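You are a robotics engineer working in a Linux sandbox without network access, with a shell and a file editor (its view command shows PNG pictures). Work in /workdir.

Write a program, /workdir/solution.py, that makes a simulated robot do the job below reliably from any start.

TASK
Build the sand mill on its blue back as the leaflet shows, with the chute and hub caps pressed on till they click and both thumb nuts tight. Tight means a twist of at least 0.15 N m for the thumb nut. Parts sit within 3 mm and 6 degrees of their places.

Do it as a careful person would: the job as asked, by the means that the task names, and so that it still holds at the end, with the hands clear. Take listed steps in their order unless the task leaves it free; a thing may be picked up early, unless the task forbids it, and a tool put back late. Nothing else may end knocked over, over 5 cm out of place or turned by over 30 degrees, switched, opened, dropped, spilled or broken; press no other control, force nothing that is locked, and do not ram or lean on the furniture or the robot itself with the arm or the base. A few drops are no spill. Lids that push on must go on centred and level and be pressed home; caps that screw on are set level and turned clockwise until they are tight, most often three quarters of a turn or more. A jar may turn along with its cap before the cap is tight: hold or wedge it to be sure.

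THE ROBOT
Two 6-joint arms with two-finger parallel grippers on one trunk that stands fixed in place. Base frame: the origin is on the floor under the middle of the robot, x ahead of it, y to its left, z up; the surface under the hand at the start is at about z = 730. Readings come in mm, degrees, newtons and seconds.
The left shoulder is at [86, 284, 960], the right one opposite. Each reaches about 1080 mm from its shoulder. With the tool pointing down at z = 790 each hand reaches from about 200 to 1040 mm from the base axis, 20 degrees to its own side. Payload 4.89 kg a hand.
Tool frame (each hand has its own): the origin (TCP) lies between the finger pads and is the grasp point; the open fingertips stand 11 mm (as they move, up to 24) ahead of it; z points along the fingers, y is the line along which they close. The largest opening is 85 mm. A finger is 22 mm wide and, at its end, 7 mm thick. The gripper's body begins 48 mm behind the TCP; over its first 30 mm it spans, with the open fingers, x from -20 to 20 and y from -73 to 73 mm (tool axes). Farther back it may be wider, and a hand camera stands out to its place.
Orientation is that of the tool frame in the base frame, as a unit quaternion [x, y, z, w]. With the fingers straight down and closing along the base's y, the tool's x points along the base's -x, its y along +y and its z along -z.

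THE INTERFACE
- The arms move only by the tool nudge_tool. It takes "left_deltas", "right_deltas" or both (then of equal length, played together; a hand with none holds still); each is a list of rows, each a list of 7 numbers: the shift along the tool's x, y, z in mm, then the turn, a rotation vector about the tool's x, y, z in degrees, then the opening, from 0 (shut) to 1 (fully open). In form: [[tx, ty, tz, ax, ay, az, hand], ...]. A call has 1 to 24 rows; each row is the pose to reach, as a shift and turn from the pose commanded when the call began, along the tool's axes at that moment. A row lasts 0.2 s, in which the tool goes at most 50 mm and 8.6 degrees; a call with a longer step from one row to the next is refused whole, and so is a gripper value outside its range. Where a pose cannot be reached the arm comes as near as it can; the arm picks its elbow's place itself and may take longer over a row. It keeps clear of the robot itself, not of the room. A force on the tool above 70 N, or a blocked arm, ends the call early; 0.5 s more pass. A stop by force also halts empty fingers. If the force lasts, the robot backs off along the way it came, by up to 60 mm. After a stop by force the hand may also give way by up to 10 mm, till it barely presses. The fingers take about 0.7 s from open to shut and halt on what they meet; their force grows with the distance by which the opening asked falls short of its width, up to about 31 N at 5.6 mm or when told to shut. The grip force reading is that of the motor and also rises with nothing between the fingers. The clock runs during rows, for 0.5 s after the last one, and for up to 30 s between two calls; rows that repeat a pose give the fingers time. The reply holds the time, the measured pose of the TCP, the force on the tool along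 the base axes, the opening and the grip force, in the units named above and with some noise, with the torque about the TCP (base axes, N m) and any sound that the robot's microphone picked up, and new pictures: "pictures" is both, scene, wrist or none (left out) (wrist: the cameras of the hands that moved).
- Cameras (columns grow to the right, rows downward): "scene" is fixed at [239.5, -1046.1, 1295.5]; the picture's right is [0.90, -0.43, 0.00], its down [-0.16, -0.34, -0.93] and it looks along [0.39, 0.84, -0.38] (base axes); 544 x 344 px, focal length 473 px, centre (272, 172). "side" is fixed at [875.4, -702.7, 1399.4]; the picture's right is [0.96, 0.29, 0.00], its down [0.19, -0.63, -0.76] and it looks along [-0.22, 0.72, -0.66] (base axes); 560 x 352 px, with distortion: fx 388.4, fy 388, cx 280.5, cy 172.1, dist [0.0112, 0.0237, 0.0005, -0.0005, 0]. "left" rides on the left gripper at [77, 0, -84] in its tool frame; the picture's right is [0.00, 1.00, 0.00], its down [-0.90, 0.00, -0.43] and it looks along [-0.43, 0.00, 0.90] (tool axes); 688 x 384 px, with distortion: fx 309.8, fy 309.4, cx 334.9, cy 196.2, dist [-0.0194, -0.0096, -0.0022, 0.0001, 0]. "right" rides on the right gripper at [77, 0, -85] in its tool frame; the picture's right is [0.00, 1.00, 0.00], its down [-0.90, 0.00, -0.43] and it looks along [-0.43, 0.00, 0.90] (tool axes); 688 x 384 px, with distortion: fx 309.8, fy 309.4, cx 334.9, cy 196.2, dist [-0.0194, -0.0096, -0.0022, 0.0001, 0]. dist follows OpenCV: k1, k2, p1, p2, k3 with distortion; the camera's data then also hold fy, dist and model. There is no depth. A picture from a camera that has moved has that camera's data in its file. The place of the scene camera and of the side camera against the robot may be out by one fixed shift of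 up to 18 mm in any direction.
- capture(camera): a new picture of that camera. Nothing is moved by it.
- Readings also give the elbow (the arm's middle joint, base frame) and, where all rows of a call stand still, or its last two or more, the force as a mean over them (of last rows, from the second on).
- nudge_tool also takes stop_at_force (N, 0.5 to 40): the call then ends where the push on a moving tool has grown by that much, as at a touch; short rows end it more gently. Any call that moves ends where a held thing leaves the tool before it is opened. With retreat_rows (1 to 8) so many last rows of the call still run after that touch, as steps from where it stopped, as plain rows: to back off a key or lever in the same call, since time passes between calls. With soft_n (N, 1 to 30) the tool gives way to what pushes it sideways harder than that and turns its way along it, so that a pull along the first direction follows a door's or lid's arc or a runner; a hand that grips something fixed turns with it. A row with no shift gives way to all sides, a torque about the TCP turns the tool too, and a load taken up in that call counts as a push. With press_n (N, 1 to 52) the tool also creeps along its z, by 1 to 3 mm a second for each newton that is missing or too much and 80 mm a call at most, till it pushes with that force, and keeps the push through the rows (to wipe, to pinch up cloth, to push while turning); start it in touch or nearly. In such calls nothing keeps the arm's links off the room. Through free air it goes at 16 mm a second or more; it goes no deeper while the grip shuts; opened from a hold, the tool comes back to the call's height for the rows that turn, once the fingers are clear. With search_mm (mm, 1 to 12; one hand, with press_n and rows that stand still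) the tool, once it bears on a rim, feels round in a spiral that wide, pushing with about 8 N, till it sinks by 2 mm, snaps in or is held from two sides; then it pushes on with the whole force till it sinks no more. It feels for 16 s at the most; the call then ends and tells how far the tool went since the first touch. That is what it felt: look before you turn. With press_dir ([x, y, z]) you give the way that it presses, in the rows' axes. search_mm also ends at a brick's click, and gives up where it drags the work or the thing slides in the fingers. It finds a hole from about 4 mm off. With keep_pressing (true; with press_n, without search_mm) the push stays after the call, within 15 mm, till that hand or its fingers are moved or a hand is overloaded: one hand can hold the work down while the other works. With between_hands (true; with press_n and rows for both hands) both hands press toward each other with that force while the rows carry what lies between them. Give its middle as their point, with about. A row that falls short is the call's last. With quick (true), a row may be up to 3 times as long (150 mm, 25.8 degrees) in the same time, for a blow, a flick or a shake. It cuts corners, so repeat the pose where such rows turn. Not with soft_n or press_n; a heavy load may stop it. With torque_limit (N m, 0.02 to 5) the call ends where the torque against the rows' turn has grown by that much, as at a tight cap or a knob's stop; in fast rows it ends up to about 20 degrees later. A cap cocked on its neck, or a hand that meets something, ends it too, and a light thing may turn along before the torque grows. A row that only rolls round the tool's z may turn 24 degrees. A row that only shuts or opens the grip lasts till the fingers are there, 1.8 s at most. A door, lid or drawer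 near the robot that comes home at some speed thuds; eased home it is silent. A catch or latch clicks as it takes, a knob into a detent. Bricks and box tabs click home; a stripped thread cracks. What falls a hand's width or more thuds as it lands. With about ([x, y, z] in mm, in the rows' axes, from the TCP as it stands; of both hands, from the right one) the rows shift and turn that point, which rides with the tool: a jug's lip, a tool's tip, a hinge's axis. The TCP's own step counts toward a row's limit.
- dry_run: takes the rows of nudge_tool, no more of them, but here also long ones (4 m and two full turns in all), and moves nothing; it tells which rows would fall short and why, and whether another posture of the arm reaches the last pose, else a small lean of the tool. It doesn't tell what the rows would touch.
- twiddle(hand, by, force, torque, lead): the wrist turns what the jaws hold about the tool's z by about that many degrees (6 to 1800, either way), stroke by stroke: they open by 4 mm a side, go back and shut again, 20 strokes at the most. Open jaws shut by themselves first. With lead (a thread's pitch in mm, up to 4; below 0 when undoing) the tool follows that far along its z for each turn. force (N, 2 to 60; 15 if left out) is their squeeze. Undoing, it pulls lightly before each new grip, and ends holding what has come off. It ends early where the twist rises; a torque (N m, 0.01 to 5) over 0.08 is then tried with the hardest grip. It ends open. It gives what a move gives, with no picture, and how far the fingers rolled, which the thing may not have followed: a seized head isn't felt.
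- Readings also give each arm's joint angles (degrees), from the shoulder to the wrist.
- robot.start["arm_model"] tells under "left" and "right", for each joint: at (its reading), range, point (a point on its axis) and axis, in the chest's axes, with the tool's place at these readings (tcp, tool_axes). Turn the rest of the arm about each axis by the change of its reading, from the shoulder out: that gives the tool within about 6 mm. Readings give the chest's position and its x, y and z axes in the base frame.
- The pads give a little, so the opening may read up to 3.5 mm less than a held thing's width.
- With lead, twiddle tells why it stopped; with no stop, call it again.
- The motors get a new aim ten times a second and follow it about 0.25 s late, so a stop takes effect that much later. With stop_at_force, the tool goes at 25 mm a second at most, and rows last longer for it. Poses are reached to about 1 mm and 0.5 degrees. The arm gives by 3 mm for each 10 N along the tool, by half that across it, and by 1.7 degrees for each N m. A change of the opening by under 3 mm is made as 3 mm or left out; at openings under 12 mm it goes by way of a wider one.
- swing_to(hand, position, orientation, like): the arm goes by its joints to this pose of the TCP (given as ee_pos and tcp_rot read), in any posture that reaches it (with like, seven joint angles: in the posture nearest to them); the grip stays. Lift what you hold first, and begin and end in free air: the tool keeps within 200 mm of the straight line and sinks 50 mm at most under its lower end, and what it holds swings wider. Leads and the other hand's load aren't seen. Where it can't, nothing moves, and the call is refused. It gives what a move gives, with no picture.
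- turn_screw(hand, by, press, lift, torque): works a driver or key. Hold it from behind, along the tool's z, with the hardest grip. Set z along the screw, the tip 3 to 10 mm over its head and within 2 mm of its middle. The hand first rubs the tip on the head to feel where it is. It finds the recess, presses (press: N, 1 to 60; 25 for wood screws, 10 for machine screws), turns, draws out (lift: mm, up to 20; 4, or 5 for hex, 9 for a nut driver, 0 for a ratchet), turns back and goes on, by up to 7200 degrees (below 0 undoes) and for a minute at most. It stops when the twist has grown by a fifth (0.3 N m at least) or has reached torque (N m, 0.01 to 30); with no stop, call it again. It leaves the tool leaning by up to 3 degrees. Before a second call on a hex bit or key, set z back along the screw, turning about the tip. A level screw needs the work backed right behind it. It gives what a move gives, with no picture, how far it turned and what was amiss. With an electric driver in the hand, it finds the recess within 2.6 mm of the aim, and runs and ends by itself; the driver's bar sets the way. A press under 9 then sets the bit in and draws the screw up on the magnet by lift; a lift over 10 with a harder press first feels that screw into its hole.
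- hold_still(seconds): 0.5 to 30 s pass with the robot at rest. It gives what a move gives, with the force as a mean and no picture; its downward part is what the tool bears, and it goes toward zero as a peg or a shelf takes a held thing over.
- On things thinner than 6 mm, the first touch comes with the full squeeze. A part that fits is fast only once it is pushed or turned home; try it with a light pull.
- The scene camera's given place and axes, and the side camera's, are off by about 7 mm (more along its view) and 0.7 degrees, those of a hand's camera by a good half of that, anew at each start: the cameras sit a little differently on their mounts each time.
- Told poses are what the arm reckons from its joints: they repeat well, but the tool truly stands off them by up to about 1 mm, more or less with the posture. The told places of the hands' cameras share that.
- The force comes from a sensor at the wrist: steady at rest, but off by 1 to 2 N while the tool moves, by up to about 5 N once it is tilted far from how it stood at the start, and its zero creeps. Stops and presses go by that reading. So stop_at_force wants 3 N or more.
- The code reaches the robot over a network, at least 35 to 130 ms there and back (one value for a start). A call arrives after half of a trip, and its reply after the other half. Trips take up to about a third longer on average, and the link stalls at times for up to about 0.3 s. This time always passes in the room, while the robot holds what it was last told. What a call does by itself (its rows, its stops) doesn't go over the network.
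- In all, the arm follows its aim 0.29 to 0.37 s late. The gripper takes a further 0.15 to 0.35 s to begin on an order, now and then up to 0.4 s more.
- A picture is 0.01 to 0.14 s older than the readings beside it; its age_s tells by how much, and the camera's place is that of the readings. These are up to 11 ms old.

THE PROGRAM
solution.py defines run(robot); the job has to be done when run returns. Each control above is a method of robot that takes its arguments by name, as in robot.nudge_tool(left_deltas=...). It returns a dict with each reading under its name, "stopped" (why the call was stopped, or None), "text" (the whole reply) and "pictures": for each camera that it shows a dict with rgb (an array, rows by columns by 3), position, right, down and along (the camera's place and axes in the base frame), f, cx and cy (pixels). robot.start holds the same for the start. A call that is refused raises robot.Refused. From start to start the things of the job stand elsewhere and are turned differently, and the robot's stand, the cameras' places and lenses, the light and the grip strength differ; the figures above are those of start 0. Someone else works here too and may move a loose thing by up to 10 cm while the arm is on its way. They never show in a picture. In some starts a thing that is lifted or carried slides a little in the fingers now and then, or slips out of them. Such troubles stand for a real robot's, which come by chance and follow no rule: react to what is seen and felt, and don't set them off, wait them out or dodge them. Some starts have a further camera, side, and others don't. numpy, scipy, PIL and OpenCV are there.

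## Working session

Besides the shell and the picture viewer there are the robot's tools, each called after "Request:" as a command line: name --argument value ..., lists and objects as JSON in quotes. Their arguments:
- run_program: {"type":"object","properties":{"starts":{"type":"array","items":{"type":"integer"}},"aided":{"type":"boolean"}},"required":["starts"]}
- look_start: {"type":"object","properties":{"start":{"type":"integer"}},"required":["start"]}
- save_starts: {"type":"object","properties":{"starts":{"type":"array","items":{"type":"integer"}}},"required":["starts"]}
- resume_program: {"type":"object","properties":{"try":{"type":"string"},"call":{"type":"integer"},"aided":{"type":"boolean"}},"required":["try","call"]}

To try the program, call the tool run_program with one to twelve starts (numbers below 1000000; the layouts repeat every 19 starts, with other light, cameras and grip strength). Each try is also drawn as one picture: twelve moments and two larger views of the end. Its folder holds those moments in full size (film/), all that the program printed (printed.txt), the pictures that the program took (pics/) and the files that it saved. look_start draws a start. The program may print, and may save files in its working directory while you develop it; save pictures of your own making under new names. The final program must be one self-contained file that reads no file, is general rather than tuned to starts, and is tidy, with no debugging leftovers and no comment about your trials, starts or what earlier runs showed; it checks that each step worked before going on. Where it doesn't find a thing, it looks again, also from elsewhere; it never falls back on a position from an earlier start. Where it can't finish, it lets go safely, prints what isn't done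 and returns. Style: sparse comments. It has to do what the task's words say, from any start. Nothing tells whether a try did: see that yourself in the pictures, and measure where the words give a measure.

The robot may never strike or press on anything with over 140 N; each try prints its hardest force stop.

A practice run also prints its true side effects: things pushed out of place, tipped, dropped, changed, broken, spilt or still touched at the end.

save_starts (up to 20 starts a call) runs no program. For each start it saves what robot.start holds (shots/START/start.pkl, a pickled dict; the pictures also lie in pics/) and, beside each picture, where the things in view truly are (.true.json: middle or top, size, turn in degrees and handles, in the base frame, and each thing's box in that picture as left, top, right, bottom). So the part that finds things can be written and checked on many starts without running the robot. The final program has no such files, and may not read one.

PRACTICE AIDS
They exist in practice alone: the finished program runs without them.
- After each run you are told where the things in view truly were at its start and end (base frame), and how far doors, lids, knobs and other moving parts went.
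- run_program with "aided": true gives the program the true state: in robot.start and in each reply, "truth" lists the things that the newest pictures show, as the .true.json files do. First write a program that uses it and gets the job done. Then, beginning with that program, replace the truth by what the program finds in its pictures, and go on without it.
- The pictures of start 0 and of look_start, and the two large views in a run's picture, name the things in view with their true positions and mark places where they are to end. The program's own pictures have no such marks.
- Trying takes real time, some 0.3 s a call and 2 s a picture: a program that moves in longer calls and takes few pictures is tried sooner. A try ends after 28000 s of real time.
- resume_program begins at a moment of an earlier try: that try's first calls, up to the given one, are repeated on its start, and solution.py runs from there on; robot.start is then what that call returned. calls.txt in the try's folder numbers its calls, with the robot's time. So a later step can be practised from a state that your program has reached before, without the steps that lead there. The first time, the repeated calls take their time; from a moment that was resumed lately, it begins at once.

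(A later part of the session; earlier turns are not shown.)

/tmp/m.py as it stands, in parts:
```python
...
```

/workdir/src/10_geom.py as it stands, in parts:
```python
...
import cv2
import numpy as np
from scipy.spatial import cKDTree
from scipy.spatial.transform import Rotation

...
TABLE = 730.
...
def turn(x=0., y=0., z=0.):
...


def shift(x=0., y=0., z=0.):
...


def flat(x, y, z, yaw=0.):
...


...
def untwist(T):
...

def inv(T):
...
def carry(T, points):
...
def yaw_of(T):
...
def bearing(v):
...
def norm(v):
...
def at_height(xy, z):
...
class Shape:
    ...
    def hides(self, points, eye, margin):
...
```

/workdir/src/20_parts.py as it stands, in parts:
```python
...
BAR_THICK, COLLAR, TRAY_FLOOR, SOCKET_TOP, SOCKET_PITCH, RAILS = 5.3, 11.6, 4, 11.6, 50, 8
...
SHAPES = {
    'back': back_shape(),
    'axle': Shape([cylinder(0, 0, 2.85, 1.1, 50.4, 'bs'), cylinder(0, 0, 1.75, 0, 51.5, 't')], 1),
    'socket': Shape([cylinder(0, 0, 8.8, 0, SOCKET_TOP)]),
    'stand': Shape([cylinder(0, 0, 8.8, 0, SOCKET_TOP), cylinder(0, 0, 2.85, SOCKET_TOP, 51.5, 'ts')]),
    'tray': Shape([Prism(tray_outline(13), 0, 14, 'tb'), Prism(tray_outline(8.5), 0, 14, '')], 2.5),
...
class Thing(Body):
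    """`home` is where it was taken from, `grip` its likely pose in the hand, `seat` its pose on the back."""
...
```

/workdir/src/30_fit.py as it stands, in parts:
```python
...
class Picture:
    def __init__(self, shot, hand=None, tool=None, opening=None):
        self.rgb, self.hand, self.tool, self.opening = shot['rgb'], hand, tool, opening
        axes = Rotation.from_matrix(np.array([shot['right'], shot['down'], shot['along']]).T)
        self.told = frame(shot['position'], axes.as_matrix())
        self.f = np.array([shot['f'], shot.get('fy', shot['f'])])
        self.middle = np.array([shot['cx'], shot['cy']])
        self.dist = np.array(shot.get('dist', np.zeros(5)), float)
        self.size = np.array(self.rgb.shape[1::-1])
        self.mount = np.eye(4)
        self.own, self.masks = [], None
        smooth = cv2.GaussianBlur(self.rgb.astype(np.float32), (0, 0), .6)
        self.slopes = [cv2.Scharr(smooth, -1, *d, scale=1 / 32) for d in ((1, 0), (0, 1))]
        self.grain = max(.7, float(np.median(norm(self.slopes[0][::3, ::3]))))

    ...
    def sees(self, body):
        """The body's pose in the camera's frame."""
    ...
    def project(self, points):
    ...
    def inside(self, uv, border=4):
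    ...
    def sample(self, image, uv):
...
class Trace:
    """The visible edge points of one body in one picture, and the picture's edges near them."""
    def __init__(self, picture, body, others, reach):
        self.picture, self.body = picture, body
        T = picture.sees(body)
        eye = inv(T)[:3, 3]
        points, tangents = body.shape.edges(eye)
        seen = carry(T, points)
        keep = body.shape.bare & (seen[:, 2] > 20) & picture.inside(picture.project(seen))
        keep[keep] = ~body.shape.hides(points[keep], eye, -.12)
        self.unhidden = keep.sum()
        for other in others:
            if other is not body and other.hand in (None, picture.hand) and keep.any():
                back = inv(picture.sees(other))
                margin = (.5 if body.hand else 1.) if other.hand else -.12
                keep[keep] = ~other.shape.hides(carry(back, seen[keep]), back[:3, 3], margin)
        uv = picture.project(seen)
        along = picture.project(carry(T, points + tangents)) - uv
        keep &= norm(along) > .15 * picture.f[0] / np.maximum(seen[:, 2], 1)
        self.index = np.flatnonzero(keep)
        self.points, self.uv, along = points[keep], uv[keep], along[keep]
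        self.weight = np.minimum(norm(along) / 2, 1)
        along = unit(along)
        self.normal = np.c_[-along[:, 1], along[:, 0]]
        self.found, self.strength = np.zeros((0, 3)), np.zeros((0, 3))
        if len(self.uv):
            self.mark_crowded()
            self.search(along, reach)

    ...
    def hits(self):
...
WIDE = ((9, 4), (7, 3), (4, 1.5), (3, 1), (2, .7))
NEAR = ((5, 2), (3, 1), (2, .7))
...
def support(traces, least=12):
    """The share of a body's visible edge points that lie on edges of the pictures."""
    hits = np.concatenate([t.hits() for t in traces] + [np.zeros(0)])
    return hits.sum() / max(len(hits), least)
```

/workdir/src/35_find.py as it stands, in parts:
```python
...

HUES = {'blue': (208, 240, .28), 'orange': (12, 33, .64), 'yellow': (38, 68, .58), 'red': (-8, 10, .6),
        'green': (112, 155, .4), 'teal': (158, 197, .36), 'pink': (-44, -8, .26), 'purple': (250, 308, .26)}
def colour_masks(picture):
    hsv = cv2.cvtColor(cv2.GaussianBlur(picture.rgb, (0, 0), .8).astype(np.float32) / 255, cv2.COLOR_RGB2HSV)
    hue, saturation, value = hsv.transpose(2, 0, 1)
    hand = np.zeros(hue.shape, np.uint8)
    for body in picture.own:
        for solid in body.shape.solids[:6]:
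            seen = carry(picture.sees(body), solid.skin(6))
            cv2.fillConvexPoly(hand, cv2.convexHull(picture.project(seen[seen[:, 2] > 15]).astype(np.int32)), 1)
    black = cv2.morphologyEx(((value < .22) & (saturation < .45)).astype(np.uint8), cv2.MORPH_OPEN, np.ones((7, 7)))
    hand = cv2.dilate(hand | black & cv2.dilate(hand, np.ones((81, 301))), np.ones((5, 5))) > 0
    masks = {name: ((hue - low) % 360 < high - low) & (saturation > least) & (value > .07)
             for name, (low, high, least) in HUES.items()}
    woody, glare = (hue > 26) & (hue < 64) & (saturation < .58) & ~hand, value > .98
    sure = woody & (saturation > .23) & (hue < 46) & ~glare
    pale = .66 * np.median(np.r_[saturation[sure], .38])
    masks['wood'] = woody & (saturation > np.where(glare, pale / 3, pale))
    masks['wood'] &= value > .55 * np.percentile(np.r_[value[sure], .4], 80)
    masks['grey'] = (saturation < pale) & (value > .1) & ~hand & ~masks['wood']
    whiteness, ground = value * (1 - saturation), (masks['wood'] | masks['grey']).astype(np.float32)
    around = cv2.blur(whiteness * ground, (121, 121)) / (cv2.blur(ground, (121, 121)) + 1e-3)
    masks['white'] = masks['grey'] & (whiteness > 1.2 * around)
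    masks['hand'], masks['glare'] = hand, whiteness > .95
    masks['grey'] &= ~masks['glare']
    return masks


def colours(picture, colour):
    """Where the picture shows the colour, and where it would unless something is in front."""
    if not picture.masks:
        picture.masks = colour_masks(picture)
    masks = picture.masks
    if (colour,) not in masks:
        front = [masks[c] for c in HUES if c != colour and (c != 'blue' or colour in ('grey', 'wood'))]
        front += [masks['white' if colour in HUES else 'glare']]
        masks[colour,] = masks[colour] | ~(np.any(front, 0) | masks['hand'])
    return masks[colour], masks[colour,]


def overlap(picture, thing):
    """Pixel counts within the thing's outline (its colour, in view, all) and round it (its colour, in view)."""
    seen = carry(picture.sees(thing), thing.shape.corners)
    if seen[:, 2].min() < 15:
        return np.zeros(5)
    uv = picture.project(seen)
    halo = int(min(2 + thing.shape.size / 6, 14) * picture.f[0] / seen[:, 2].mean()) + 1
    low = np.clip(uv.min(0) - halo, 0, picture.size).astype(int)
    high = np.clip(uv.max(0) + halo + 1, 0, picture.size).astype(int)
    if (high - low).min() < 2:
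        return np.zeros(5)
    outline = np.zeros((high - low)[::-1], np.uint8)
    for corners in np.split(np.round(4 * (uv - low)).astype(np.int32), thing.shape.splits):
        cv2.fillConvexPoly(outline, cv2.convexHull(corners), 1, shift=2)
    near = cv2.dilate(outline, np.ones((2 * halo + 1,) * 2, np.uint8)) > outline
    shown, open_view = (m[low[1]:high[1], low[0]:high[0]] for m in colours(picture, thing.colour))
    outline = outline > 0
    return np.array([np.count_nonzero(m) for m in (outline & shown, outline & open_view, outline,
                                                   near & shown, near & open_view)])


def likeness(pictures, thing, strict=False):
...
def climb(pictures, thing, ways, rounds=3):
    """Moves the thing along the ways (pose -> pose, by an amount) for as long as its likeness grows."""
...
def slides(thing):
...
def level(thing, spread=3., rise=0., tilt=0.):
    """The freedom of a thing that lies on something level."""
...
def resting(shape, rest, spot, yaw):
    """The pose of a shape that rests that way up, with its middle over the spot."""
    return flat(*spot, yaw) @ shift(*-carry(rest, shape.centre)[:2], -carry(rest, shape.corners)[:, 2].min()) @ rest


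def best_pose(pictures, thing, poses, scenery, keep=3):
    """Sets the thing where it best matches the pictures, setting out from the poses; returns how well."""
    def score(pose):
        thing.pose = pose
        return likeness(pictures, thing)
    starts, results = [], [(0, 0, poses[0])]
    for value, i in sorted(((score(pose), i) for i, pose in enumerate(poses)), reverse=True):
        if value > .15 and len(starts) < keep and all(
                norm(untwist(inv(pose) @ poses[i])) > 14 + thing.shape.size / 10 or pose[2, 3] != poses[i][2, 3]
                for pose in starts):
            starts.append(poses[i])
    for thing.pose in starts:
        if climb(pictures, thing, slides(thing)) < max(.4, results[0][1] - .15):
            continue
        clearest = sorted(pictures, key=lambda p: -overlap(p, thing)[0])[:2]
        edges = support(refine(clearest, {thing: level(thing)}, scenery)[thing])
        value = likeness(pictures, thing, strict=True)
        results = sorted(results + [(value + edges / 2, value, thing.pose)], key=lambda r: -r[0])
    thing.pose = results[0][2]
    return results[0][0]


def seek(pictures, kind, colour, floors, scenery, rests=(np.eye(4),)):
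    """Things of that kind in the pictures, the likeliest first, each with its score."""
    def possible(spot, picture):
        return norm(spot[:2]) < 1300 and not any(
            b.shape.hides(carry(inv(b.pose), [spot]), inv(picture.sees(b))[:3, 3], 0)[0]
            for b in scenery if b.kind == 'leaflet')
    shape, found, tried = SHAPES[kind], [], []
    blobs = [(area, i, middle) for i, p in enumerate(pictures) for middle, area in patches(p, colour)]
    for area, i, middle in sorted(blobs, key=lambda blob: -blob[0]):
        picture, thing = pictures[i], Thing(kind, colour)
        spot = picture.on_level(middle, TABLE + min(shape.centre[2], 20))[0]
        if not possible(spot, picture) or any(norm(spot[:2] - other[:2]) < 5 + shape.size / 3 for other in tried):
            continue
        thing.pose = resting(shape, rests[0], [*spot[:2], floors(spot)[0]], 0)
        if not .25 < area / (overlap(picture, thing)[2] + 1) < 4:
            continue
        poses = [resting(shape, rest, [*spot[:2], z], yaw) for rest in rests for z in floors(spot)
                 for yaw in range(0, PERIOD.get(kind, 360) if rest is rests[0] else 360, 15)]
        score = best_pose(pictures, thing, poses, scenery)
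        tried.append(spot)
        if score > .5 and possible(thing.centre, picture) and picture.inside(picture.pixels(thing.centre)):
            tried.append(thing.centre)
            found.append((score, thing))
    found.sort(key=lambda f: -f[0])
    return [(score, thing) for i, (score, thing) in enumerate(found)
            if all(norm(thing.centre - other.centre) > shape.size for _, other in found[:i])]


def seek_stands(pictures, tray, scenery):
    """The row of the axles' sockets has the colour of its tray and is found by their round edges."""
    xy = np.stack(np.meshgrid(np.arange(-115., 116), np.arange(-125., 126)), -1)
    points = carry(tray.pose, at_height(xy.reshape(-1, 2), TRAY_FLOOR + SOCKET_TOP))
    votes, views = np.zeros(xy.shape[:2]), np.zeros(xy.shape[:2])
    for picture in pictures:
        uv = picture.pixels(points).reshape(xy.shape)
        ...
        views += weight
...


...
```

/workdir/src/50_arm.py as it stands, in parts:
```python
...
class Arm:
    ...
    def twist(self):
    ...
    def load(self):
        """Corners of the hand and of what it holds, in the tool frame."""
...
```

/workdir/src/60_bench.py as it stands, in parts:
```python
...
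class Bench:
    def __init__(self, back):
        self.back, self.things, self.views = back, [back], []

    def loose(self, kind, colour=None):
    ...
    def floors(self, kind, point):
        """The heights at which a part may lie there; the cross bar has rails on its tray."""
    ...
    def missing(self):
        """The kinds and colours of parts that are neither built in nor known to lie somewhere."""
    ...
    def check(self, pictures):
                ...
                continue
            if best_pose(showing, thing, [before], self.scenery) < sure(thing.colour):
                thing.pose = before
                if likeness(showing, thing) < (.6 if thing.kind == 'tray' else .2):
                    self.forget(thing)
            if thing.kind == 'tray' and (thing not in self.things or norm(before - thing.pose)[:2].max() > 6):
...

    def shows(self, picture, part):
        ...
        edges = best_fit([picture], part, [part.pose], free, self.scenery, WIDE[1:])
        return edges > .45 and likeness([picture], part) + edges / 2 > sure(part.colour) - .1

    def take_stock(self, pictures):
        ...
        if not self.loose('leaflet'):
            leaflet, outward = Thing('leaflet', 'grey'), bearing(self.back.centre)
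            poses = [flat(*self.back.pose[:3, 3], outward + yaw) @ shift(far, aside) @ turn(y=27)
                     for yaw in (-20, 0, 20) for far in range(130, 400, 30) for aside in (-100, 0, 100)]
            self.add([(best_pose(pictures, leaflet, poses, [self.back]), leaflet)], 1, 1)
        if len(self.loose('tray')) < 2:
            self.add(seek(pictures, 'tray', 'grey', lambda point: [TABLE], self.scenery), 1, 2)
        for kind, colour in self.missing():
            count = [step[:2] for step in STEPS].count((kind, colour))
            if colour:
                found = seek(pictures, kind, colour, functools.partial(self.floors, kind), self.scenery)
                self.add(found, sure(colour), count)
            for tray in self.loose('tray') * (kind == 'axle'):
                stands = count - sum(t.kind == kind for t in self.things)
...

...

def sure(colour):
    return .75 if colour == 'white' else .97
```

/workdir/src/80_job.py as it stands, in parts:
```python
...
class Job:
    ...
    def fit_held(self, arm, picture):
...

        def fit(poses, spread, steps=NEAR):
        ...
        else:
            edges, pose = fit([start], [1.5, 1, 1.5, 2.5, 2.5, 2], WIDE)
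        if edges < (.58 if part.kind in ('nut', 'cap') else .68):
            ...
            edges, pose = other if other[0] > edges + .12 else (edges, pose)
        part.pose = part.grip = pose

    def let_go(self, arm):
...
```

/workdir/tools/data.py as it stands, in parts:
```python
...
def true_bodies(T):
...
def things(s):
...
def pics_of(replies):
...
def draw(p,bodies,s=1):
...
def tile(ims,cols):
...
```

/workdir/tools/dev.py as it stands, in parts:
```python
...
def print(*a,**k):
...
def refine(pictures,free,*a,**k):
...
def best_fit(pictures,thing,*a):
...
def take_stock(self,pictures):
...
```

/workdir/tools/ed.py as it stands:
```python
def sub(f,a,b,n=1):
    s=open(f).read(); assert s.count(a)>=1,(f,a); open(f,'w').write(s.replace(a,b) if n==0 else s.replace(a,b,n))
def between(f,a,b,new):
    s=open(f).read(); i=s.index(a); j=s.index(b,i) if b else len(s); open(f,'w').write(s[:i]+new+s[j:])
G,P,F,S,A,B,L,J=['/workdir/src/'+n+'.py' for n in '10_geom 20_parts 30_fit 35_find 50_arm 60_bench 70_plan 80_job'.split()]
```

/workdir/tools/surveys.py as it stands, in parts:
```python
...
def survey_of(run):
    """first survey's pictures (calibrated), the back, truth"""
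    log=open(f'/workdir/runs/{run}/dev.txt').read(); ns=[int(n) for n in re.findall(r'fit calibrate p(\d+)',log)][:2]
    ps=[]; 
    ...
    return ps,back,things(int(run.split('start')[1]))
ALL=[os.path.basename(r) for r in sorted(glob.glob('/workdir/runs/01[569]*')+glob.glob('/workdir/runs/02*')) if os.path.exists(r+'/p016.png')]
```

```bash
cd /workdir; sed -i "s|log=open(f'/workdir/runs/{run}/dev.txt').read()|log=open(f'/workdir/runs/{run}/'+('dev.txt' if os.path.exists(f'/workdir/runs/{run}/dev.txt') else 'printed.txt')).read()|; s|ALL=\[os.path.basename(r) for r in sorted(glob.glob('/workdir/runs/01\[569\]\*')|ALL=[os.path.basename(r) for r in sorted(glob.glob('/workdir/runs/01[69]*')|" tools/surveys.py
python3 /tmp/m.py 0 > /tmp/a0 & python3 /tmp/m.py 1 > /tmp/a1; wait; cat /tmp/a0 /tmp/a1
```

```text
start57 8 *0.52 e0.86 l0.70 | 0.25 e0.19 l0.02 | 0.24 e0.24 l0.05 1.5s
start57 9 *0.51 e0.80 l0.67 | 0.24 e0.50 l0.06 | 0.21 e0.53 l0.11 1.4s
start57 15  0.38 e0.41 l0.08 | 0.29 e0.41 l0.25 | 0.28 e0.34 l0.09 1.4s
start61 9 *0.47 e0.74 l0.65 | 0.26 e0.39 l0.33 | 0.24 e0.37 l0.28 1.3s
start61 10 *0.56 e0.84 l0.72 | 0.24 e0.40 l0.35 | 0.23 e0.36 l0.33 1.4s
start61 16 *0.29 e0.84 l0.52 | 0.21 e0.39 l0.17 | 0.21 e0.24 l0.00 1.3s
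start60 8 *0.48 e0.80 l0.61 | 0.25 e0.42 l0.34 | 0.21 e0.36 l0.37 1.3s
start60 9 *0.46 e0.72 l0.57 | 0.29 e0.40 l0.23 | 0.28 e0.38 l0.24 1.3s
start76 8 *0.49 e0.79 l0.65 | 0.21 e0.35 l0.32 | 0.21 e0.33 l0.32 1.3s
start76 9 *0.47 e0.79 l0.66 | 0.22 e0.36 l0.06 | 0.20 e0.54 l0.54 1.4s
start76 15 *0.37 e0.89 l0.46 | 0.33 e0.51 l0.06 | 0.31 e0.43 l0.09 1.4s
start76 8 *0.48 e0.80 l0.65 | 0.21 e0.35 l0.32 | 0.20 e0.35 l0.32 1.4s
start76 9 *0.47 e0.79 l0.67 | 0.21 e0.40 l0.06 | 0.20 e0.54 l0.54 1.3s
start76 15  0.37 e0.58 l0.51 | 0.32 e0.52 l0.06 | 0.30 e0.38 l0.11 1.4s
start78 8 *0.30 e0.56 l0.00 | 0.25 e0.27 l0.22 | 0.25 e0.30 l0.00 1.4s
start78 9 *0.34 e0.65 l0.10 | 0.22 e0.26 l0.00 | 0.21 e0.14 l0.00 1.4s
start78 15  0.21 e0.42 l0.30 | 0.20 e0.35 l0.22 | 0.20 e0.37 l0.00 1.3s
start81 9 *0.53 e0.77 l0.55 | 0.25 e0.32 l0.03 | 0.24 e0.39 l0.23 1.4s
start81 10 *0.54 e0.75 l0.67 | 0.24 e0.46 l0.05 | 0.22 e0.30 l0.33 1.3s
start81 16 *0.42 e0.76 l0.48 | 0.31 e0.37 l0.21 | 0.30 e0.42 l0.23 1.4s
start83 8 *0.50 e0.77 l0.66 | 0.22 e0.35 l0.30 | 0.21 e0.33 l0.32 1.3s
start83 9 *0.47 e0.82 l0.66 | 0.22 e0.29 l0.00 | 0.22 e0.47 l0.02 1.2s
start83 15 *0.41 e0.83 l0.52 | 0.32 e0.36 l0.21 | 0.31 e0.33 l0.05 1.4s
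start59 8 *0.48 e0.83 l0.61 | 0.25 e0.45 l0.30 | 0.24 e0.42 l0.29 1.4s
start59 9 *0.43 e0.81 l0.64 | 0.24 e0.39 l0.32 | 0.23 e0.53 l0.43 1.3s
start59 15  0.21 e0.45 l0.26 | 0.20 e0.42 l0.23 |*0.18 e0.79 l0.48 1.4s
start64 8 *0.49 e0.83 l0.68 | 0.23 e0.33 l0.28 | 0.22 e0.41 l0.33 1.4s
start64 9 *0.48 e0.86 l0.66 | 0.24 e0.30 l0.00 | 0.23 e0.44 l0.00 1.3s
start64 15  0.40 e0.40 l0.08 | 0.29 e0.33 l0.14 | 0.29 e0.39 l0.10 1.4s
start70 8 *0.49 e0.78 l0.46 | 0.22 e0.35 l0.26 | 0.21 e0.39 l0.28 1.5s
start70 9 *0.50 e0.86 l0.68 | 0.22 e0.32 l0.12 | 0.21 e0.37 l0.00 1.3s
start70 17 *0.36 e0.48 l0.49 | 0.30 e0.48 l0.15 | 0.28 e0.49 l0.19 1.5s
start83 8 *0.50 e0.78 l0.66 | 0.23 e0.33 l0.30 | 0.21 e0.35 l0.32 1.4s
start83 9 *0.47 e0.83 l0.67 | 0.22 e0.42 l0.06 | 0.22 e0.41 l0.04 1.3s
start83 15 *0.40 e0.85 l0.52 | 0.31 e0.42 l0.24 | 0.31 e0.32 l0.04 1.3s
start77 8 *0.56 e0.73 l0.67 | 0.25 e0.34 l0.34 | 0.25 e0.33 l0.30 1.3s
start77 9 *0.53 e0.72 l0.69 | 0.23 e0.22 l0.02 | 0.23 e0.30 l0.35 1.4s
start77 15  0.35 e0.47 l0.05 | 0.28 e0.46 l0.14 | 0.27 e0.54 l0.17 1.5s
start79 8 *0.42 e0.80 l0.62 | 0.21 e0.27 l0.41 | 0.17 e0.42 l0.33 1.4s
start79 9 *0.30 e0.76 l0.54 | 0.18 e0.27 l0.12 | 0.18 e0.29 l0.26 1.3s
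start82 13 *0.49 e0.83 l0.68 | 0.25 e0.41 l0.31 | 0.24 e0.42 l0.34 1.4s
start82 14 *0.50 e0.82 l0.70 | 0.22 e0.39 l0.36 | 0.21 e0.40 l0.39 1.5s
start84 8 *0.52 e0.75 l0.64 | 0.24 e0.35 l0.30 | 0.23 e0.29 l0.00 1.5s
start84 9 *0.51 e0.83 l0.65 | 0.23 e0.37 l0.05 | 0.23 e0.43 l0.06 1.4s
start84 15 *0.41 e0.79 l0.49 | 0.30 e0.36 l0.18 | 0.30 e0.37 l0.20 1.3s
```

```bash
cd /workdir; cat > /tmp/e.py <<'E'
exec(open('/workdir/tools/ed.py').read())
sub(G,"import numpy as np\n","import numpy as np\nfrom scipy import fft, ndimage\n")
# burnt-out edge points tell nothing
sub(F,"        self.grain = max(","        self.burnt = cv2.erode(smooth.min(2), np.ones((5, 5))) > 247\n        self.grain = max(")
sub(F,"        self.unhidden = keep.sum()\n","")
sub(F,"""        self.index = np.flatnonzero(keep)
""","""        self.fewest = .6 * keep.sum()
        keep[keep] = ~picture.burnt[tuple(uv[keep].astype(int).T[::-1])]
""")
sub(F,"return hits.sum() / max(len(hits), least)","return hits.sum() / max(len(hits), least, sum(t.fewest for t in traces))")
sub(S,"""    masks['grey'] = (saturation < pale) & (value > .1) & ~hand & ~masks['wood']
""","""    masks['grey'] = (saturation < np.where((hue > 90) & (hue < 250), .28, pale)) & (value > .1) & ~hand & ~masks['wood']
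""")
sub(S,"""    masks['white'] = masks['grey'] & (whiteness > 1.2 * around)
    masks['hand'], masks['glare'] = hand, whiteness > .95
""","""    masks['white'] = masks['grey'] & (whiteness > np.minimum(1.2 * around, .87))
    masks['hand'], masks['glare'] = hand, whiteness > .95
""")
sub(S,"""        front += [masks['white' if colour in HUES else 'glare']]
        masks[colour,] = masks[colour] | ~(np.any(front, 0) | masks['hand'])
""","""        front += [masks['white' if colour in HUES else 'glare'], masks['hand']]
        masks[colour,] = masks[colour] | ~np.any(front, 0)
""")
sub(S,"""    near = cv2.dilate(outline, np.ones((2 * halo + 1,) * 2, np.uint8)) > outline
    shown, open_view = (m[low[1]:high[1], low[0]:high[0]] for m in colours(picture, thing.colour))
""","""    shown, open_view, glare = (mask[low[1]:high[1], low[0]:high[0]]
                               for mask in (*colours(picture, thing.colour), picture.masks['glare']))
    near = (cv2.dilate(outline, np.ones((2 * halo + 1,) * 2, np.uint8)) > outline) & ~glare
""")
between(S,"def best_pose(","def seek(",'''def merit(thing, colour, edges):
    """A score from likeness and support; about 1 and more is a find. Pale things go more by their edges."""
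    return colour / 2 + edges if thing.colour == 'white' else colour + edges / 2


def best_pose(pictures, thing, poses, scenery, keep=3):
    """Sets the thing where it best matches the pictures, setting out from the poses; returns how well."""
    def score(pose):
        thing.pose = pose
        return likeness(pictures, thing)
    starts, results = [], [(0, 0, poses[0])]
    for value, i in sorted(((score(pose), i) for i, pose in enumerate(poses)), reverse=True):
        if value > .15 and len(starts) < keep and all(
                norm(untwist(inv(pose) @ poses[i])) > 14 + thing.shape.size / 10 or pose[2, 3] != poses[i][2, 3]
                for pose in starts):
            starts.append(poses[i])
    for thing.pose in starts:
        if thing.colour != 'white' and climb(pictures, thing, slides(thing)) < max(.4, results[0][1] - .15):
            continue
        clearest = sorted(pictures, key=lambda p: -overlap(p, thing)[0])[:2]
        edges = support(refine(clearest, {thing: level(thing)}, scenery, WIDE[1:] if thing.colour == 'white' else NEAR)[thing])
        value = likeness(pictures, thing, strict=True)
        results = sorted(results + [(merit(thing, value, edges), value, thing.pose)], key=lambda r: -r[0])
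    thing.pose = results[0][2]
    return results[0][0]


def distinct(found):
    found = sorted(found, key=lambda f: -f[0])
    return [(score, thing) for i, (score, thing) in enumerate(found)
            if all(norm(thing.centre - other.centre) > thing.shape.size for _, other in found[:i])]


''')
between(S,"    found.sort(key=lambda f: -f[0])\n    return [(score, thing) for i, (score, thing) in enumerate(found)\n            if all(norm(thing.centre - other.centre) > shape.size","def seek_stands",'''    return distinct(found)


def edge_field(picture, xy, z):
    """The picture's edges laid out on a level grid, as complex numbers with twice the angle of their direction."""
    seen = carry(inv(picture.camera), at_height(xy.reshape(-1, 2), z)).reshape(*xy.shape[:2], 3)
    uv = picture.project(seen)
    slope = np.stack([picture.sample(image, uv) for image in picture.slopes], -1)
    gx, gy = ((slope * np.gradient(uv, axis=axis)[:, :, None]).sum(-1) for axis in (1, 0))
    field, strength = -((gx + 1j * gy) ** 2).sum(-1), (slope ** 2).sum((2, 3)) / picture.grain ** 2
    return field / (abs(field) + 1e-6) * strength / (strength + 36) * (picture.inside(uv) & (seen[..., 2] > 50))


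def outlined(picture, shape, height, floor, middle, cell=2., size=512):
    """Spots and yaws round the middle at which the shape's edges at that height match those of the picture."""
    xy = middle[:2] + cell * np.stack(np.meshgrid(*[np.arange(size) - size // 2] * 2), -1)
    spectrum = fft.fft2(ndimage.gaussian_filter(edge_field(picture, xy, floor + height), 1).astype(np.complex64))
    chosen = shape.bare[:len(shape.points)] & (abs(shape.points[:, 2] - height) < 1)
    peaks, best = [], []
    for yaw in range(0, 360, 2):
        x, y, _ = np.round(carry(turn(z=yaw), shape.points[chosen] - shape.centre) / cell).astype(int).T
        template = np.zeros((size, size), np.complex64)
        np.add.at(template, (y, x), (carry(turn(z=yaw), shape.tangents[chosen]) @ [1, 1j, 0]) ** 2)
        votes = fft.ifft2(spectrum * np.conj(fft.fft2(template))).real
        peaks.append((votes.max(), xy.reshape(-1, 2)[votes.argmax()], yaw))
    for _, spot, yaw in sorted(peaks, key=lambda peak: -peak[0]):
        if all(norm(spot - place) > 20 for place, _ in best):
            best.append((spot, yaw))
    return best[:3]


def seek_pale(pictures, kind, colour, floors, scenery, middle):
    """Like seek, for the trays and the white bar, which colour does not set off well enough."""
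    shape, found = SHAPES[kind], []
    height, floor = (BAR_THICK, TABLE + RAILS) if kind == 'bar' else (shape.high[2], TABLE)
    for picture in pictures:
        for spot, yaw in outlined(picture, shape, height, floor, middle):
            thing = Thing(kind, colour)
            poses = [resting(shape, np.eye(4), [*spot, z], yaw) for z in floors(np.r_[spot, TABLE])]
            found.append((best_pose(pictures, thing, poses, scenery), thing))
    return distinct(found)


''')
sub(B,"self.back, self.things, self.views = back, [back], []","self.back, self.middle, self.things, self.views = back, back.centre, [back], []")
sub(B,"self.add(seek(pictures, 'tray', 'grey', lambda point: [TABLE], self.scenery), 1, 2)","self.add(seek_pale(pictures, 'tray', 'grey', lambda point: [TABLE], self.scenery, self.middle), 1, 2)")
sub(B,"""            if colour:
                found = seek(pictures, kind, colour, functools.partial(self.floors, kind), self.scenery)
                self.add(found, sure(colour), count)
""","""            known = pictures, kind, colour, functools.partial(self.floors, kind), self.scenery
            if colour:
                self.add(seek_pale(*known, self.middle) if kind == 'bar' else seek(*known), SURE, count)
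""")
sub(B,"""            if best_pose(showing, thing, [before], self.scenery) < sure(thing.colour):
                thing.pose = before
                if likeness(showing, thing) < (.6 if thing.kind == 'tray' else .2):
""","""            if best_pose(showing, thing, [before], self.scenery) < SURE:
                edges = best_fit(showing, thing, [before], level(thing), self.scenery)
                thing.pose = before
                if likeness(showing, thing) < (.6 if thing.kind == 'tray' else .2) and edges < .65:
""")
sub(B,"return edges > .45 and likeness([picture], part) + edges / 2 > sure(part.colour) - .1","return edges > .75 or edges > .45 and merit(part, likeness([picture], part), edges) > SURE - .1")
between(B,"\n\ndef sure(colour)",None,"")
sub(S,"HUES = {","SURE = .97\nHUES = {")
sub(J,"""            edges, pose = fit([start], [1.5, 1, 1.5, 2.5, 2.5, 2], WIDE)""","""            edges, pose = fit([start], [1.5, .8, 1.5, 1, 2.5, 2], WIDE)""")
sub(J,"""        part.pose = part.grip = pose
""","""        between_pads = untwist(inv(pads) @ pose @ inv(start) @ pads) * [1, 0, 1, 0, 1, 1]
        part.pose, part.grip = pose, pads @ twist(between_pads) @ inv(pads) @ start
""")
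E
python3 /tmp/e.py; grep -n "unhidden\|\.index\b" src/*.py; cat > /tmp/m.py <<'E'
exec(open('/workdir/tools/surveys.py').read())
for run in ALL[int(sys.argv[1])::2]:
    if run in ('019_start76','019_start83'): continue
    ps,back,T=survey_of(run); bar=[b for b in true_bodies(T) if b.kind=='bar'][0]
    b=Bench(back); t0=time.time(); log=[]
    _add=b.add
    def add(found,least,most):
        if found and found[0][1].kind in('tray','bar','leaflet'): log.append(found[0][1].kind+' '+' '.join(f"{s:.2f}"+('*' if t.kind=='bar' and norm(t.centre-bar.centre)<4 else '') for s,t in found[:4]))
        _add(found,least,most)
    b.add=add; b.take_stock(ps)
    print(run[-7:],' | '.join(log),b.missing(),[t.pose[:2,3].round() for t in b.loose('tray')],f'{time.time()-t0:.0f}s')
E
python3 /tmp/m.py 0 > /tmp/a0 & python3 /tmp/m.py 1 > /tmp/a1; wait; cat /tmp/a0 /tmp/a1 | sed 's/array//g'
```

```text
src/30_fit.py:161:                    used[bodies.index(bodies[i].base)] = by_body @ freedom([1] * 6, inv(bodies[i].local))
start57 leaflet 1.24 | tray 1.28 1.20 0.00 | bar 1.15* 0.00 0.00 0.00 [] [([ 749., -284.]), ([774., 315.])] 11s
start61 leaflet 1.28 | tray 1.19 1.09 0.00 | bar 1.11* 0.00 0.00 [('cap', 'purple')] [([819., 364.]), ([ 800., -228.])] 14s
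start60 leaflet 0.97 | tray 1.22 0.77 0.69 0.00 | bar 1.07* 0.00 [('axle', None), ('wheel', 'yellow'), ('cap', 'purple')] [([819., 289.])] 7s
start76 leaflet 1.23 | tray 1.24 1.15 0.00 | bar 1.09* 0.38 0.00 0.00 [] [([771., 316.]), ([ 753., -284.])] 14s
start78 leaflet 1.17 | tray 1.19 1.15 0.40 0.00 | bar 0.85* 0.00 0.00 0.00 [('bar', 'white')] [([766., 329.]), ([ 805., -269.])] 14s
start81 leaflet 0.55 | tray 1.26 1.20 0.98 0.00 | bar 1.06* 0.00 0.00 0.00 [] [([762., 316.]), ([ 756., -278.])] 13s
start83 leaflet 0.46 | tray 1.19 1.15 0.88 | bar 1.12* 0.00 0.00 0.00 [] [([ 859., -177.]), ([868., 416.])] 14s
start59 leaflet 1.33 | tray 1.21 1.20 1.05 0.39 | bar 1.11* 0.52 0.00 0.00 [] [([765., 329.]), ([ 805., -269.])] 12s
start64 leaflet 0.48 | tray 1.24 1.16 0.89 | bar 1.13* 0.54 0.00 0.00 [('chute', 'pink'), ('nut', 'yellow')] [([ 859., -179.]), ([870., 415.])] 14s
start70 leaflet 0.55 | tray 1.22 1.19 0.82 0.00 | bar 1.10* 0.45 0.00 [] [([ 867., -315.]), ([883., 263.])] 14s
start77 leaflet 0.89 | tray 1.21 1.06 0.00 | bar 1.05* 0.00 0.00 0.00 [] [([767., 367.]), ([ 782., -212.])] 14s
start79 leaflet 0.50 | tray 1.19 0.90 0.35 0.00 | bar 1.09* 0.39 0.38 [('axle', None), ('wheel', 'yellow'), ('cap', 'purple')] [([820., 290.])] 7s
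start82 leaflet 1.06 | tray 1.07 1.02 0.83 | bar 0.99* 0.40 0.00 [('wheel', 'red'), ('wheel', 'yellow'), ('wheel', 'green')] [([ 758., -217.]), ([770., 363.])] 13s
start84 leaflet 0.50 | tray 1.23 1.20 0.00 | bar 1.04* 0.42 0.00 0.00 [] [([868., 415.]), ([ 865., -167.])] 14s
```

```bash
cd /workdir; cat > /tmp/m.py <<'E'
exec(open('/workdir/tools/surveys.py').read())
ims=[]
for run in ['020_start78','016_start59','020_start81','019_start70']:
    ps,back,T=survey_of(run); b=Bench(back)
    for s,t in seek_pale(ps,'tray','grey',lambda point:[TABLE],[back],b.middle):
        if s>.5: print(run,'tray',t.pose[:2,3].round(),f'{s:.2f} l{likeness(ps,t,True):.2f}',[round(float(support([Trace(p,t,[back]+p.own,2)])),2) for p in ps])
        if s>1.1: b.things.append(t)
    if '78' in run:
        for s,t in seek_pale(ps,'bar','white',functools.partial(b.floors,'bar'),[back],b.middle)[:2]:
            print(run,'bar',t.pose[:3,3].round(),f'{s:.2f} l{likeness(ps,t,True):.2f}',[(round(float(support([Trace(p,t,[back]+p.own,2)])),2),overlap(p,t)) for p in ps])
            if s>.8: ims+=[draw(ps[1],[t],2)[:384,:688]]
    else: ims+=[ps[1].rgb[...,::-1]]
for s in (81,70):
    ims+=[cv2.resize(p.rgb[...,::-1],(688,384)) for p in pics_of([pickle.load(open(f'runs/{"020" if s==81 else "019"}_start{s}/first.pkl','rb'))]) if p.name=='scene']
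cv2.imwrite('v/s.png',tile(ims,2))
E
python3 /tmp/m.py
```

```text
020_start78 tray [766. 329.] 1.19 l0.83 [0.55, 0.71, 0.59, 0.83]
020_start78 tray [ 805. -269.] 1.15 l0.82 [0.62, 0.7, 0.45, 0.08]
020_start78 bar [ 820. -205.  742.] 0.85 l0.36 [(0.61, array([2657, 3160, 3160, 1039, 2873])), (0.73, array([2189, 2589, 3215, 2057, 4523])), (0.49, array([ 638,  978, 2232,   67, 2236])), (0.0, array([ 81, 231, 648, 146, 598]))]
020_start78 bar [813. 204. 742.] 0.00 l0.13 [(0.31, array([ 867, 1809, 1908,  190, 2207])), (0.23, array([ 399, 1038, 2233,  131,  953])), (0.19, array([   0, 2596, 3181,    2, 5437])), (0.18, array([   0, 3154, 3383,    0, 6407]))]
016_start59 tray [765. 329.] 1.21 l0.88 [0.59, 0.71, 0.65, 0.68]
016_start59 tray [ 805. -269.] 1.20 l0.86 [0.71, 0.64, 0.59, 0.51]
016_start59 tray [1146.  114.] 1.04 l0.74 [0.0, 0.64, 0.55, 0.37]
020_start81 tray [762. 316.] 1.26 l0.91 [0.71, 0.35, 0.69, 0.72]
020_start81 tray [ 756. -278.] 1.20 l0.87 [0.52, 0.83, 0.33, 0.0]
020_start81 tray [1118.  -40.] 0.98 l0.68 [0.71, 0.78, 0.39, 0.0]
019_start70 tray [ 867. -315.] 1.22 l0.88 [0.65, 0.73, 0.41, 0.62]
019_start70 tray [883. 263.] 1.19 l0.84 [0.67, 0.61, 0.75, 0.67]
019_start70 tray [1193.  -51.] 0.82 l0.54 [0.17, 0.72, 0.44, 0.64]
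```

View /workdir/v/s.png

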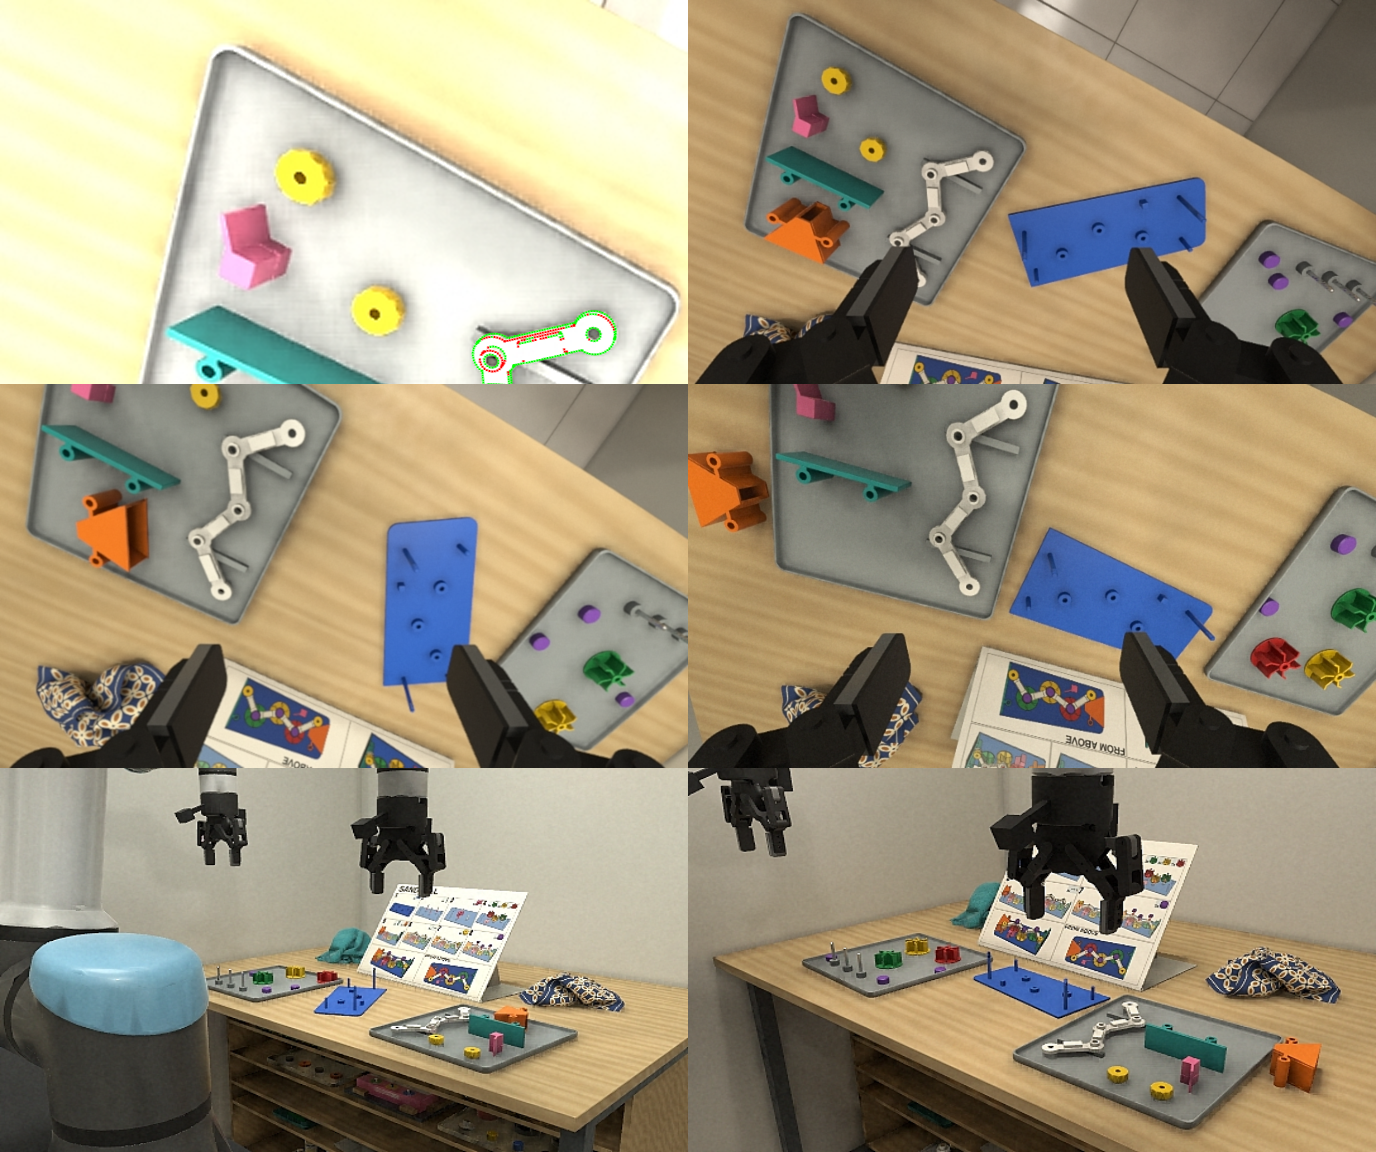

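```bash
cd /workdir; cat > /tmp/m.py <<'E'
exec(open('/workdir/tools/surveys.py').read())
ims=[]
for run in ['020_start81','019_start70','020_start83','020_start76']:
    ps,back,T=survey_of(run); b=Bench(back)
    leaflet, outward = Thing('leaflet', 'grey'), bearing(back.centre)
    poses = [flat(*back.pose[:3, 3], outward + yaw) @ shift(far, aside) @ turn(y=27) for yaw in (-20, 0, 20) for far in range(130, 400, 30) for aside in (-100, 0, 100)]
    s=best_pose(ps, leaflet, poses, [back]); print(run,s,leaflet.pose[:3,3],yaw_of(leaflet.pose),back.pose[:3,3],[overlap(p,leaflet) for p in ps])
    p=ps[1]; m=p.masks; k=p.rgb[...,::-1]//3
    k[m['grey']]=(120,120,120); k[m['white']]=255; k[m['wood']]=(0,90,140); k[m['hand']]=(60,0,60)
    ims+=[draw(p,[leaflet]),k]
cv2.imwrite('v/s.png',cv2.resize(tile(ims,2),None,fx=.8,fy=.8))
E
python3 /tmp/m.py
```

```text
020_start81 0.5539491637093183 [1043.78   47.92  729.2 ] 10.256738237780533 [787.33  55.3  729.2 ] [array([0, 0, 0, 0, 0]), array([ 5968,  6693, 10190,  1392,  2703]), array([5736, 7135, 9859, 1447, 3004]), array([1184, 1490, 1671,  136, 1646])]
019_start70 0.5521914566859586 [1130.2    15.74  729.2 ] -21.118066659442754 [950.42 -38.33 729.2 ] [array([1268, 1278, 7047,  733, 1140]), array([11211, 12632, 16205,  1362,  4351]), array([16225, 18469, 26140,  1225,  1584]), array([ 5241,  5956, 14045,  1835,  4011])]
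020_start83 0.45570056658903757 [1277.93   96.65  729.2 ] 17.543760521925172 [906.68 135.72 729.2 ] [array([0., 0., 0., 0., 0.]), array([5180, 5270, 6842,  823, 1114]), array([191, 244, 386, 203, 574]), array([0., 0., 0., 0., 0.])]
020_start76 1.2335780929178102 [954.93  28.56 729.2 ] -2.3789295539338884 [759.25  83.13 729.2 ] [array([4006, 4522, 7152,  391, 3294]), array([ 9761, 10846, 23751,    51,  4537]), array([ 6795,  7670, 12191,    30,  3593]), array([1570, 1667, 6022,   25, 1424])]
```

View /workdir/v/s.png

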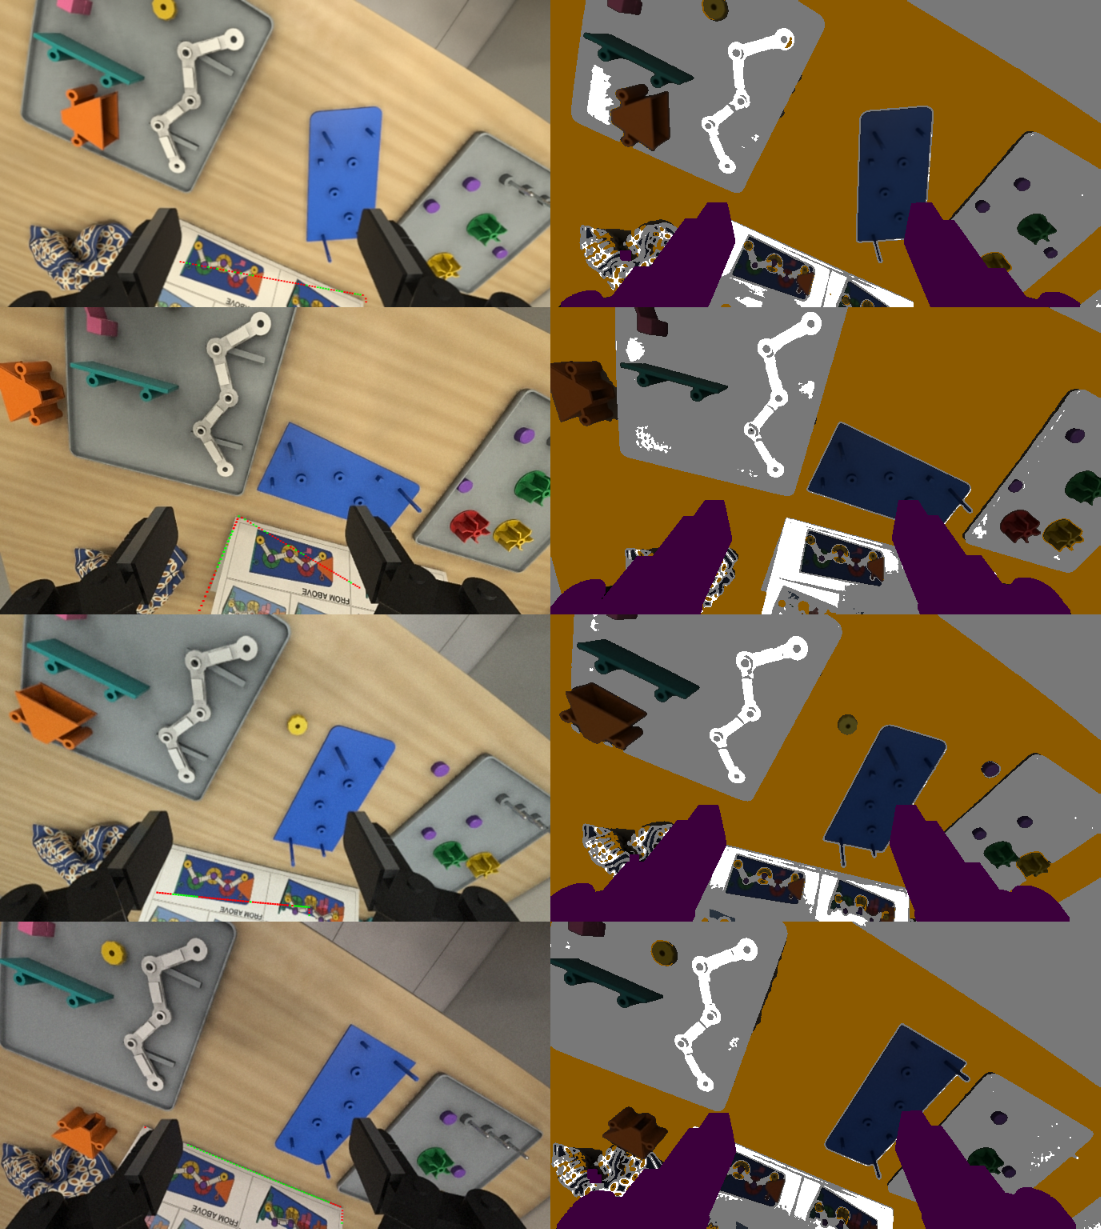

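```bash
cd /workdir; cat > /tmp/e.py <<'E'
exec(open('/workdir/tools/ed.py').read())
sub(S,"""    return flat(*spot, yaw) @ shift(*-carry(rest, shape.centre)[:2], -carry(rest, shape.corners)[:, 2].min()) @ rest""",
"""    lowest = carry(rest, shape.corners)[:, 2].min(initial=0)
    return flat(*spot, yaw) @ shift(*-carry(rest, shape.centre)[:2], -lowest) @ rest""")
sub(B,"""            leaflet, outward = Thing('leaflet', 'grey'), bearing(self.back.centre)
            poses = [flat(*self.back.pose[:3, 3], outward + yaw) @ shift(far, aside) @ turn(y=27)
                     for yaw in (-20, 0, 20) for far in range(130, 400, 30) for aside in (-100, 0, 100)]
            self.add([(best_pose(pictures, leaflet, poses, [self.back]), leaflet)], 1, 1)
""","""            leaflet, behind = Thing('leaflet', 'grey'), flat(*self.middle[:2], TABLE, bearing(self.middle))
            poses = [behind @ flat(far, aside, 0, yaw) @ turn(y=27) for far in range(90, 300, 18)
                     for aside in range(-150, 151, 50) for yaw in range(-32, 33, 8)]
            self.add([(best_pose(pictures, leaflet, poses, [self.back]), leaflet)], .9, 1)
""")
sub(S,"return colour / 2 + edges if thing.colour == 'white' else colour + edges / 2","return colour / 2 + edges + .13 if thing.colour == 'white' else colour + edges / 2")
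sub(S,"""            found.append((best_pose(pictures, thing, poses, scenery), thing))
""","""            score = best_pose(pictures, thing, poses, scenery)
            if in_the_open(thing.centre, picture, scenery):
                found.append((score, thing))
""")
between(S,"    def possible(spot, picture):","    shape, found, tried","")
sub(S,"possible(spot, picture)","in_the_open(spot, picture, scenery)")
sub(S,"possible(thing.centre, picture)","in_the_open(thing.centre, picture, scenery)")
sub(S,"def seek(pictures",'''def in_the_open(spot, picture, scenery):
    """Whether a spot is within reach and not just something drawn on the leaflet."""
    return norm(spot[:2]) < 1300 and not any(b.shape.hides(carry(inv(b.pose), [spot]), inv(picture.sees(b))[:3, 3], 0)[0]
                                             for b in scenery if b.kind == 'leaflet')


def seek(pictures''')
E
python3 /tmp/e.py; cat > /tmp/m.py <<'E'
exec(open('/workdir/tools/surveys.py').read())
for run in ALL[int(sys.argv[1])::2]:
    if run in ('019_start76','019_start83'): continue
    ps,back,T=survey_of(run); bar=[b for b in true_bodies(T) if b.kind=='bar'][0]
    b=Bench(back); t0=time.time(); log=[]
    _add=b.add
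    def add(found,least,most):
        if found and found[0][1].kind in('tray','bar','leaflet'): log.append(found[0][1].kind+' '+' '.join(f"{s:.2f}"+('*' if t.kind=='bar' and norm(t.centre-bar.centre)<4 else '') for s,t in found[:4]))
        _add(found,least,most)
    b.add=add; b.take_stock(ps)
    print(run[-7:],' | '.join(log),b.missing(),[(t.pose[:2,3]-back.pose[:2,3]).round().tolist()+[round(yaw_of(t.pose))] for t in b.loose('leaflet')],f'{time.time()-t0:.0f}s')
if sys.argv[1]=='0': print({t['foot_top_z'][0] for s in range(19) for t in things(s) if t['name']=='sand mill back'})
E
python3 /tmp/m.py 0 > /tmp/a0 & python3 /tmp/m.py 1 > /tmp/a1; wait; cat /tmp/a0 /tmp/a1 | sed 's/array//g'
```

```text
start57 leaflet 1.24 | tray 1.28 1.20 0.00 | bar 1.28* 0.00 0.00 0.00 [] [[195.0, -54.0, -3]] 13s
start61 leaflet 1.28 | tray 1.19 1.09 0.00 | bar 1.24* 0.00 0.00 [('cap', 'purple')] [[246.0, 15.0, 3]] 15s
start60 leaflet 0.97 | tray 1.22 0.74 0.00 | bar 1.20* 0.00 [('axle', None), ('wheel', 'yellow'), ('cap', 'purple')] [[28.0, 234.0, 48]] 7s
start76 leaflet 1.26 | tray 1.24 1.15 0.00 | bar 1.22* 0.51 0.00 0.00 [] [[195.0, -55.0, -2]] 15s
start78 leaflet 1.17 | tray 1.19 1.15 0.40 0.00 | bar 0.98* 0.00 0.00 0.00 [] [[289.0, 7.0, 10]] 15s
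start81 leaflet 1.17 | tray 1.26 1.20 0.00 | bar 1.19* 0.00 0.00 0.00 [] [[213.0, -4.0, -7]] 14s
start83 leaflet 1.26 | tray 1.19 1.15 | bar 1.25* 0.00 0.00 0.00 [] [[214.0, 4.0, 6]] 14s
{730.0}
start59 leaflet 1.33 | tray 1.21 1.20 0.39 0.00 | bar 1.24* 0.00 0.00 0.00 [] [[289.0, 8.0, 10]] 15s
start64 leaflet 1.10 | tray 1.24 1.16 | bar 1.26* 0.00 0.00 0.00 [('chute', 'pink'), ('nut', 'yellow')] [[214.0, -7.0, 6]] 14s
start70 leaflet 1.23 | tray 1.22 1.19 0.00 | bar 1.23* 0.00 0.00 [] [[117.0, 63.0, -3]] 14s
start77 leaflet 1.17 | tray 1.21 1.06 0.00 | bar 1.18* 0.00 0.00 0.00 [] [[296.0, -44.0, 2]] 14s
start79 leaflet 1.06 | tray 1.19 0.00 | bar 1.22* [('axle', None), ('wheel', 'yellow'), ('cap', 'purple')] [[208.0, 81.0, 53]] 7s
start82 leaflet 1.26 | tray 1.07 1.02 0.82 | bar 1.12* 0.53 0.00 [('wheel', 'red'), ('wheel', 'yellow'), ('wheel', 'green')] [[266.0, 201.0, -7]] 14s
start84 leaflet 1.25 | tray 1.23 1.20 0.00 | bar 1.17* 0.00 0.00 0.00 [] [[179.0, -12.0, 1]] 14s
```

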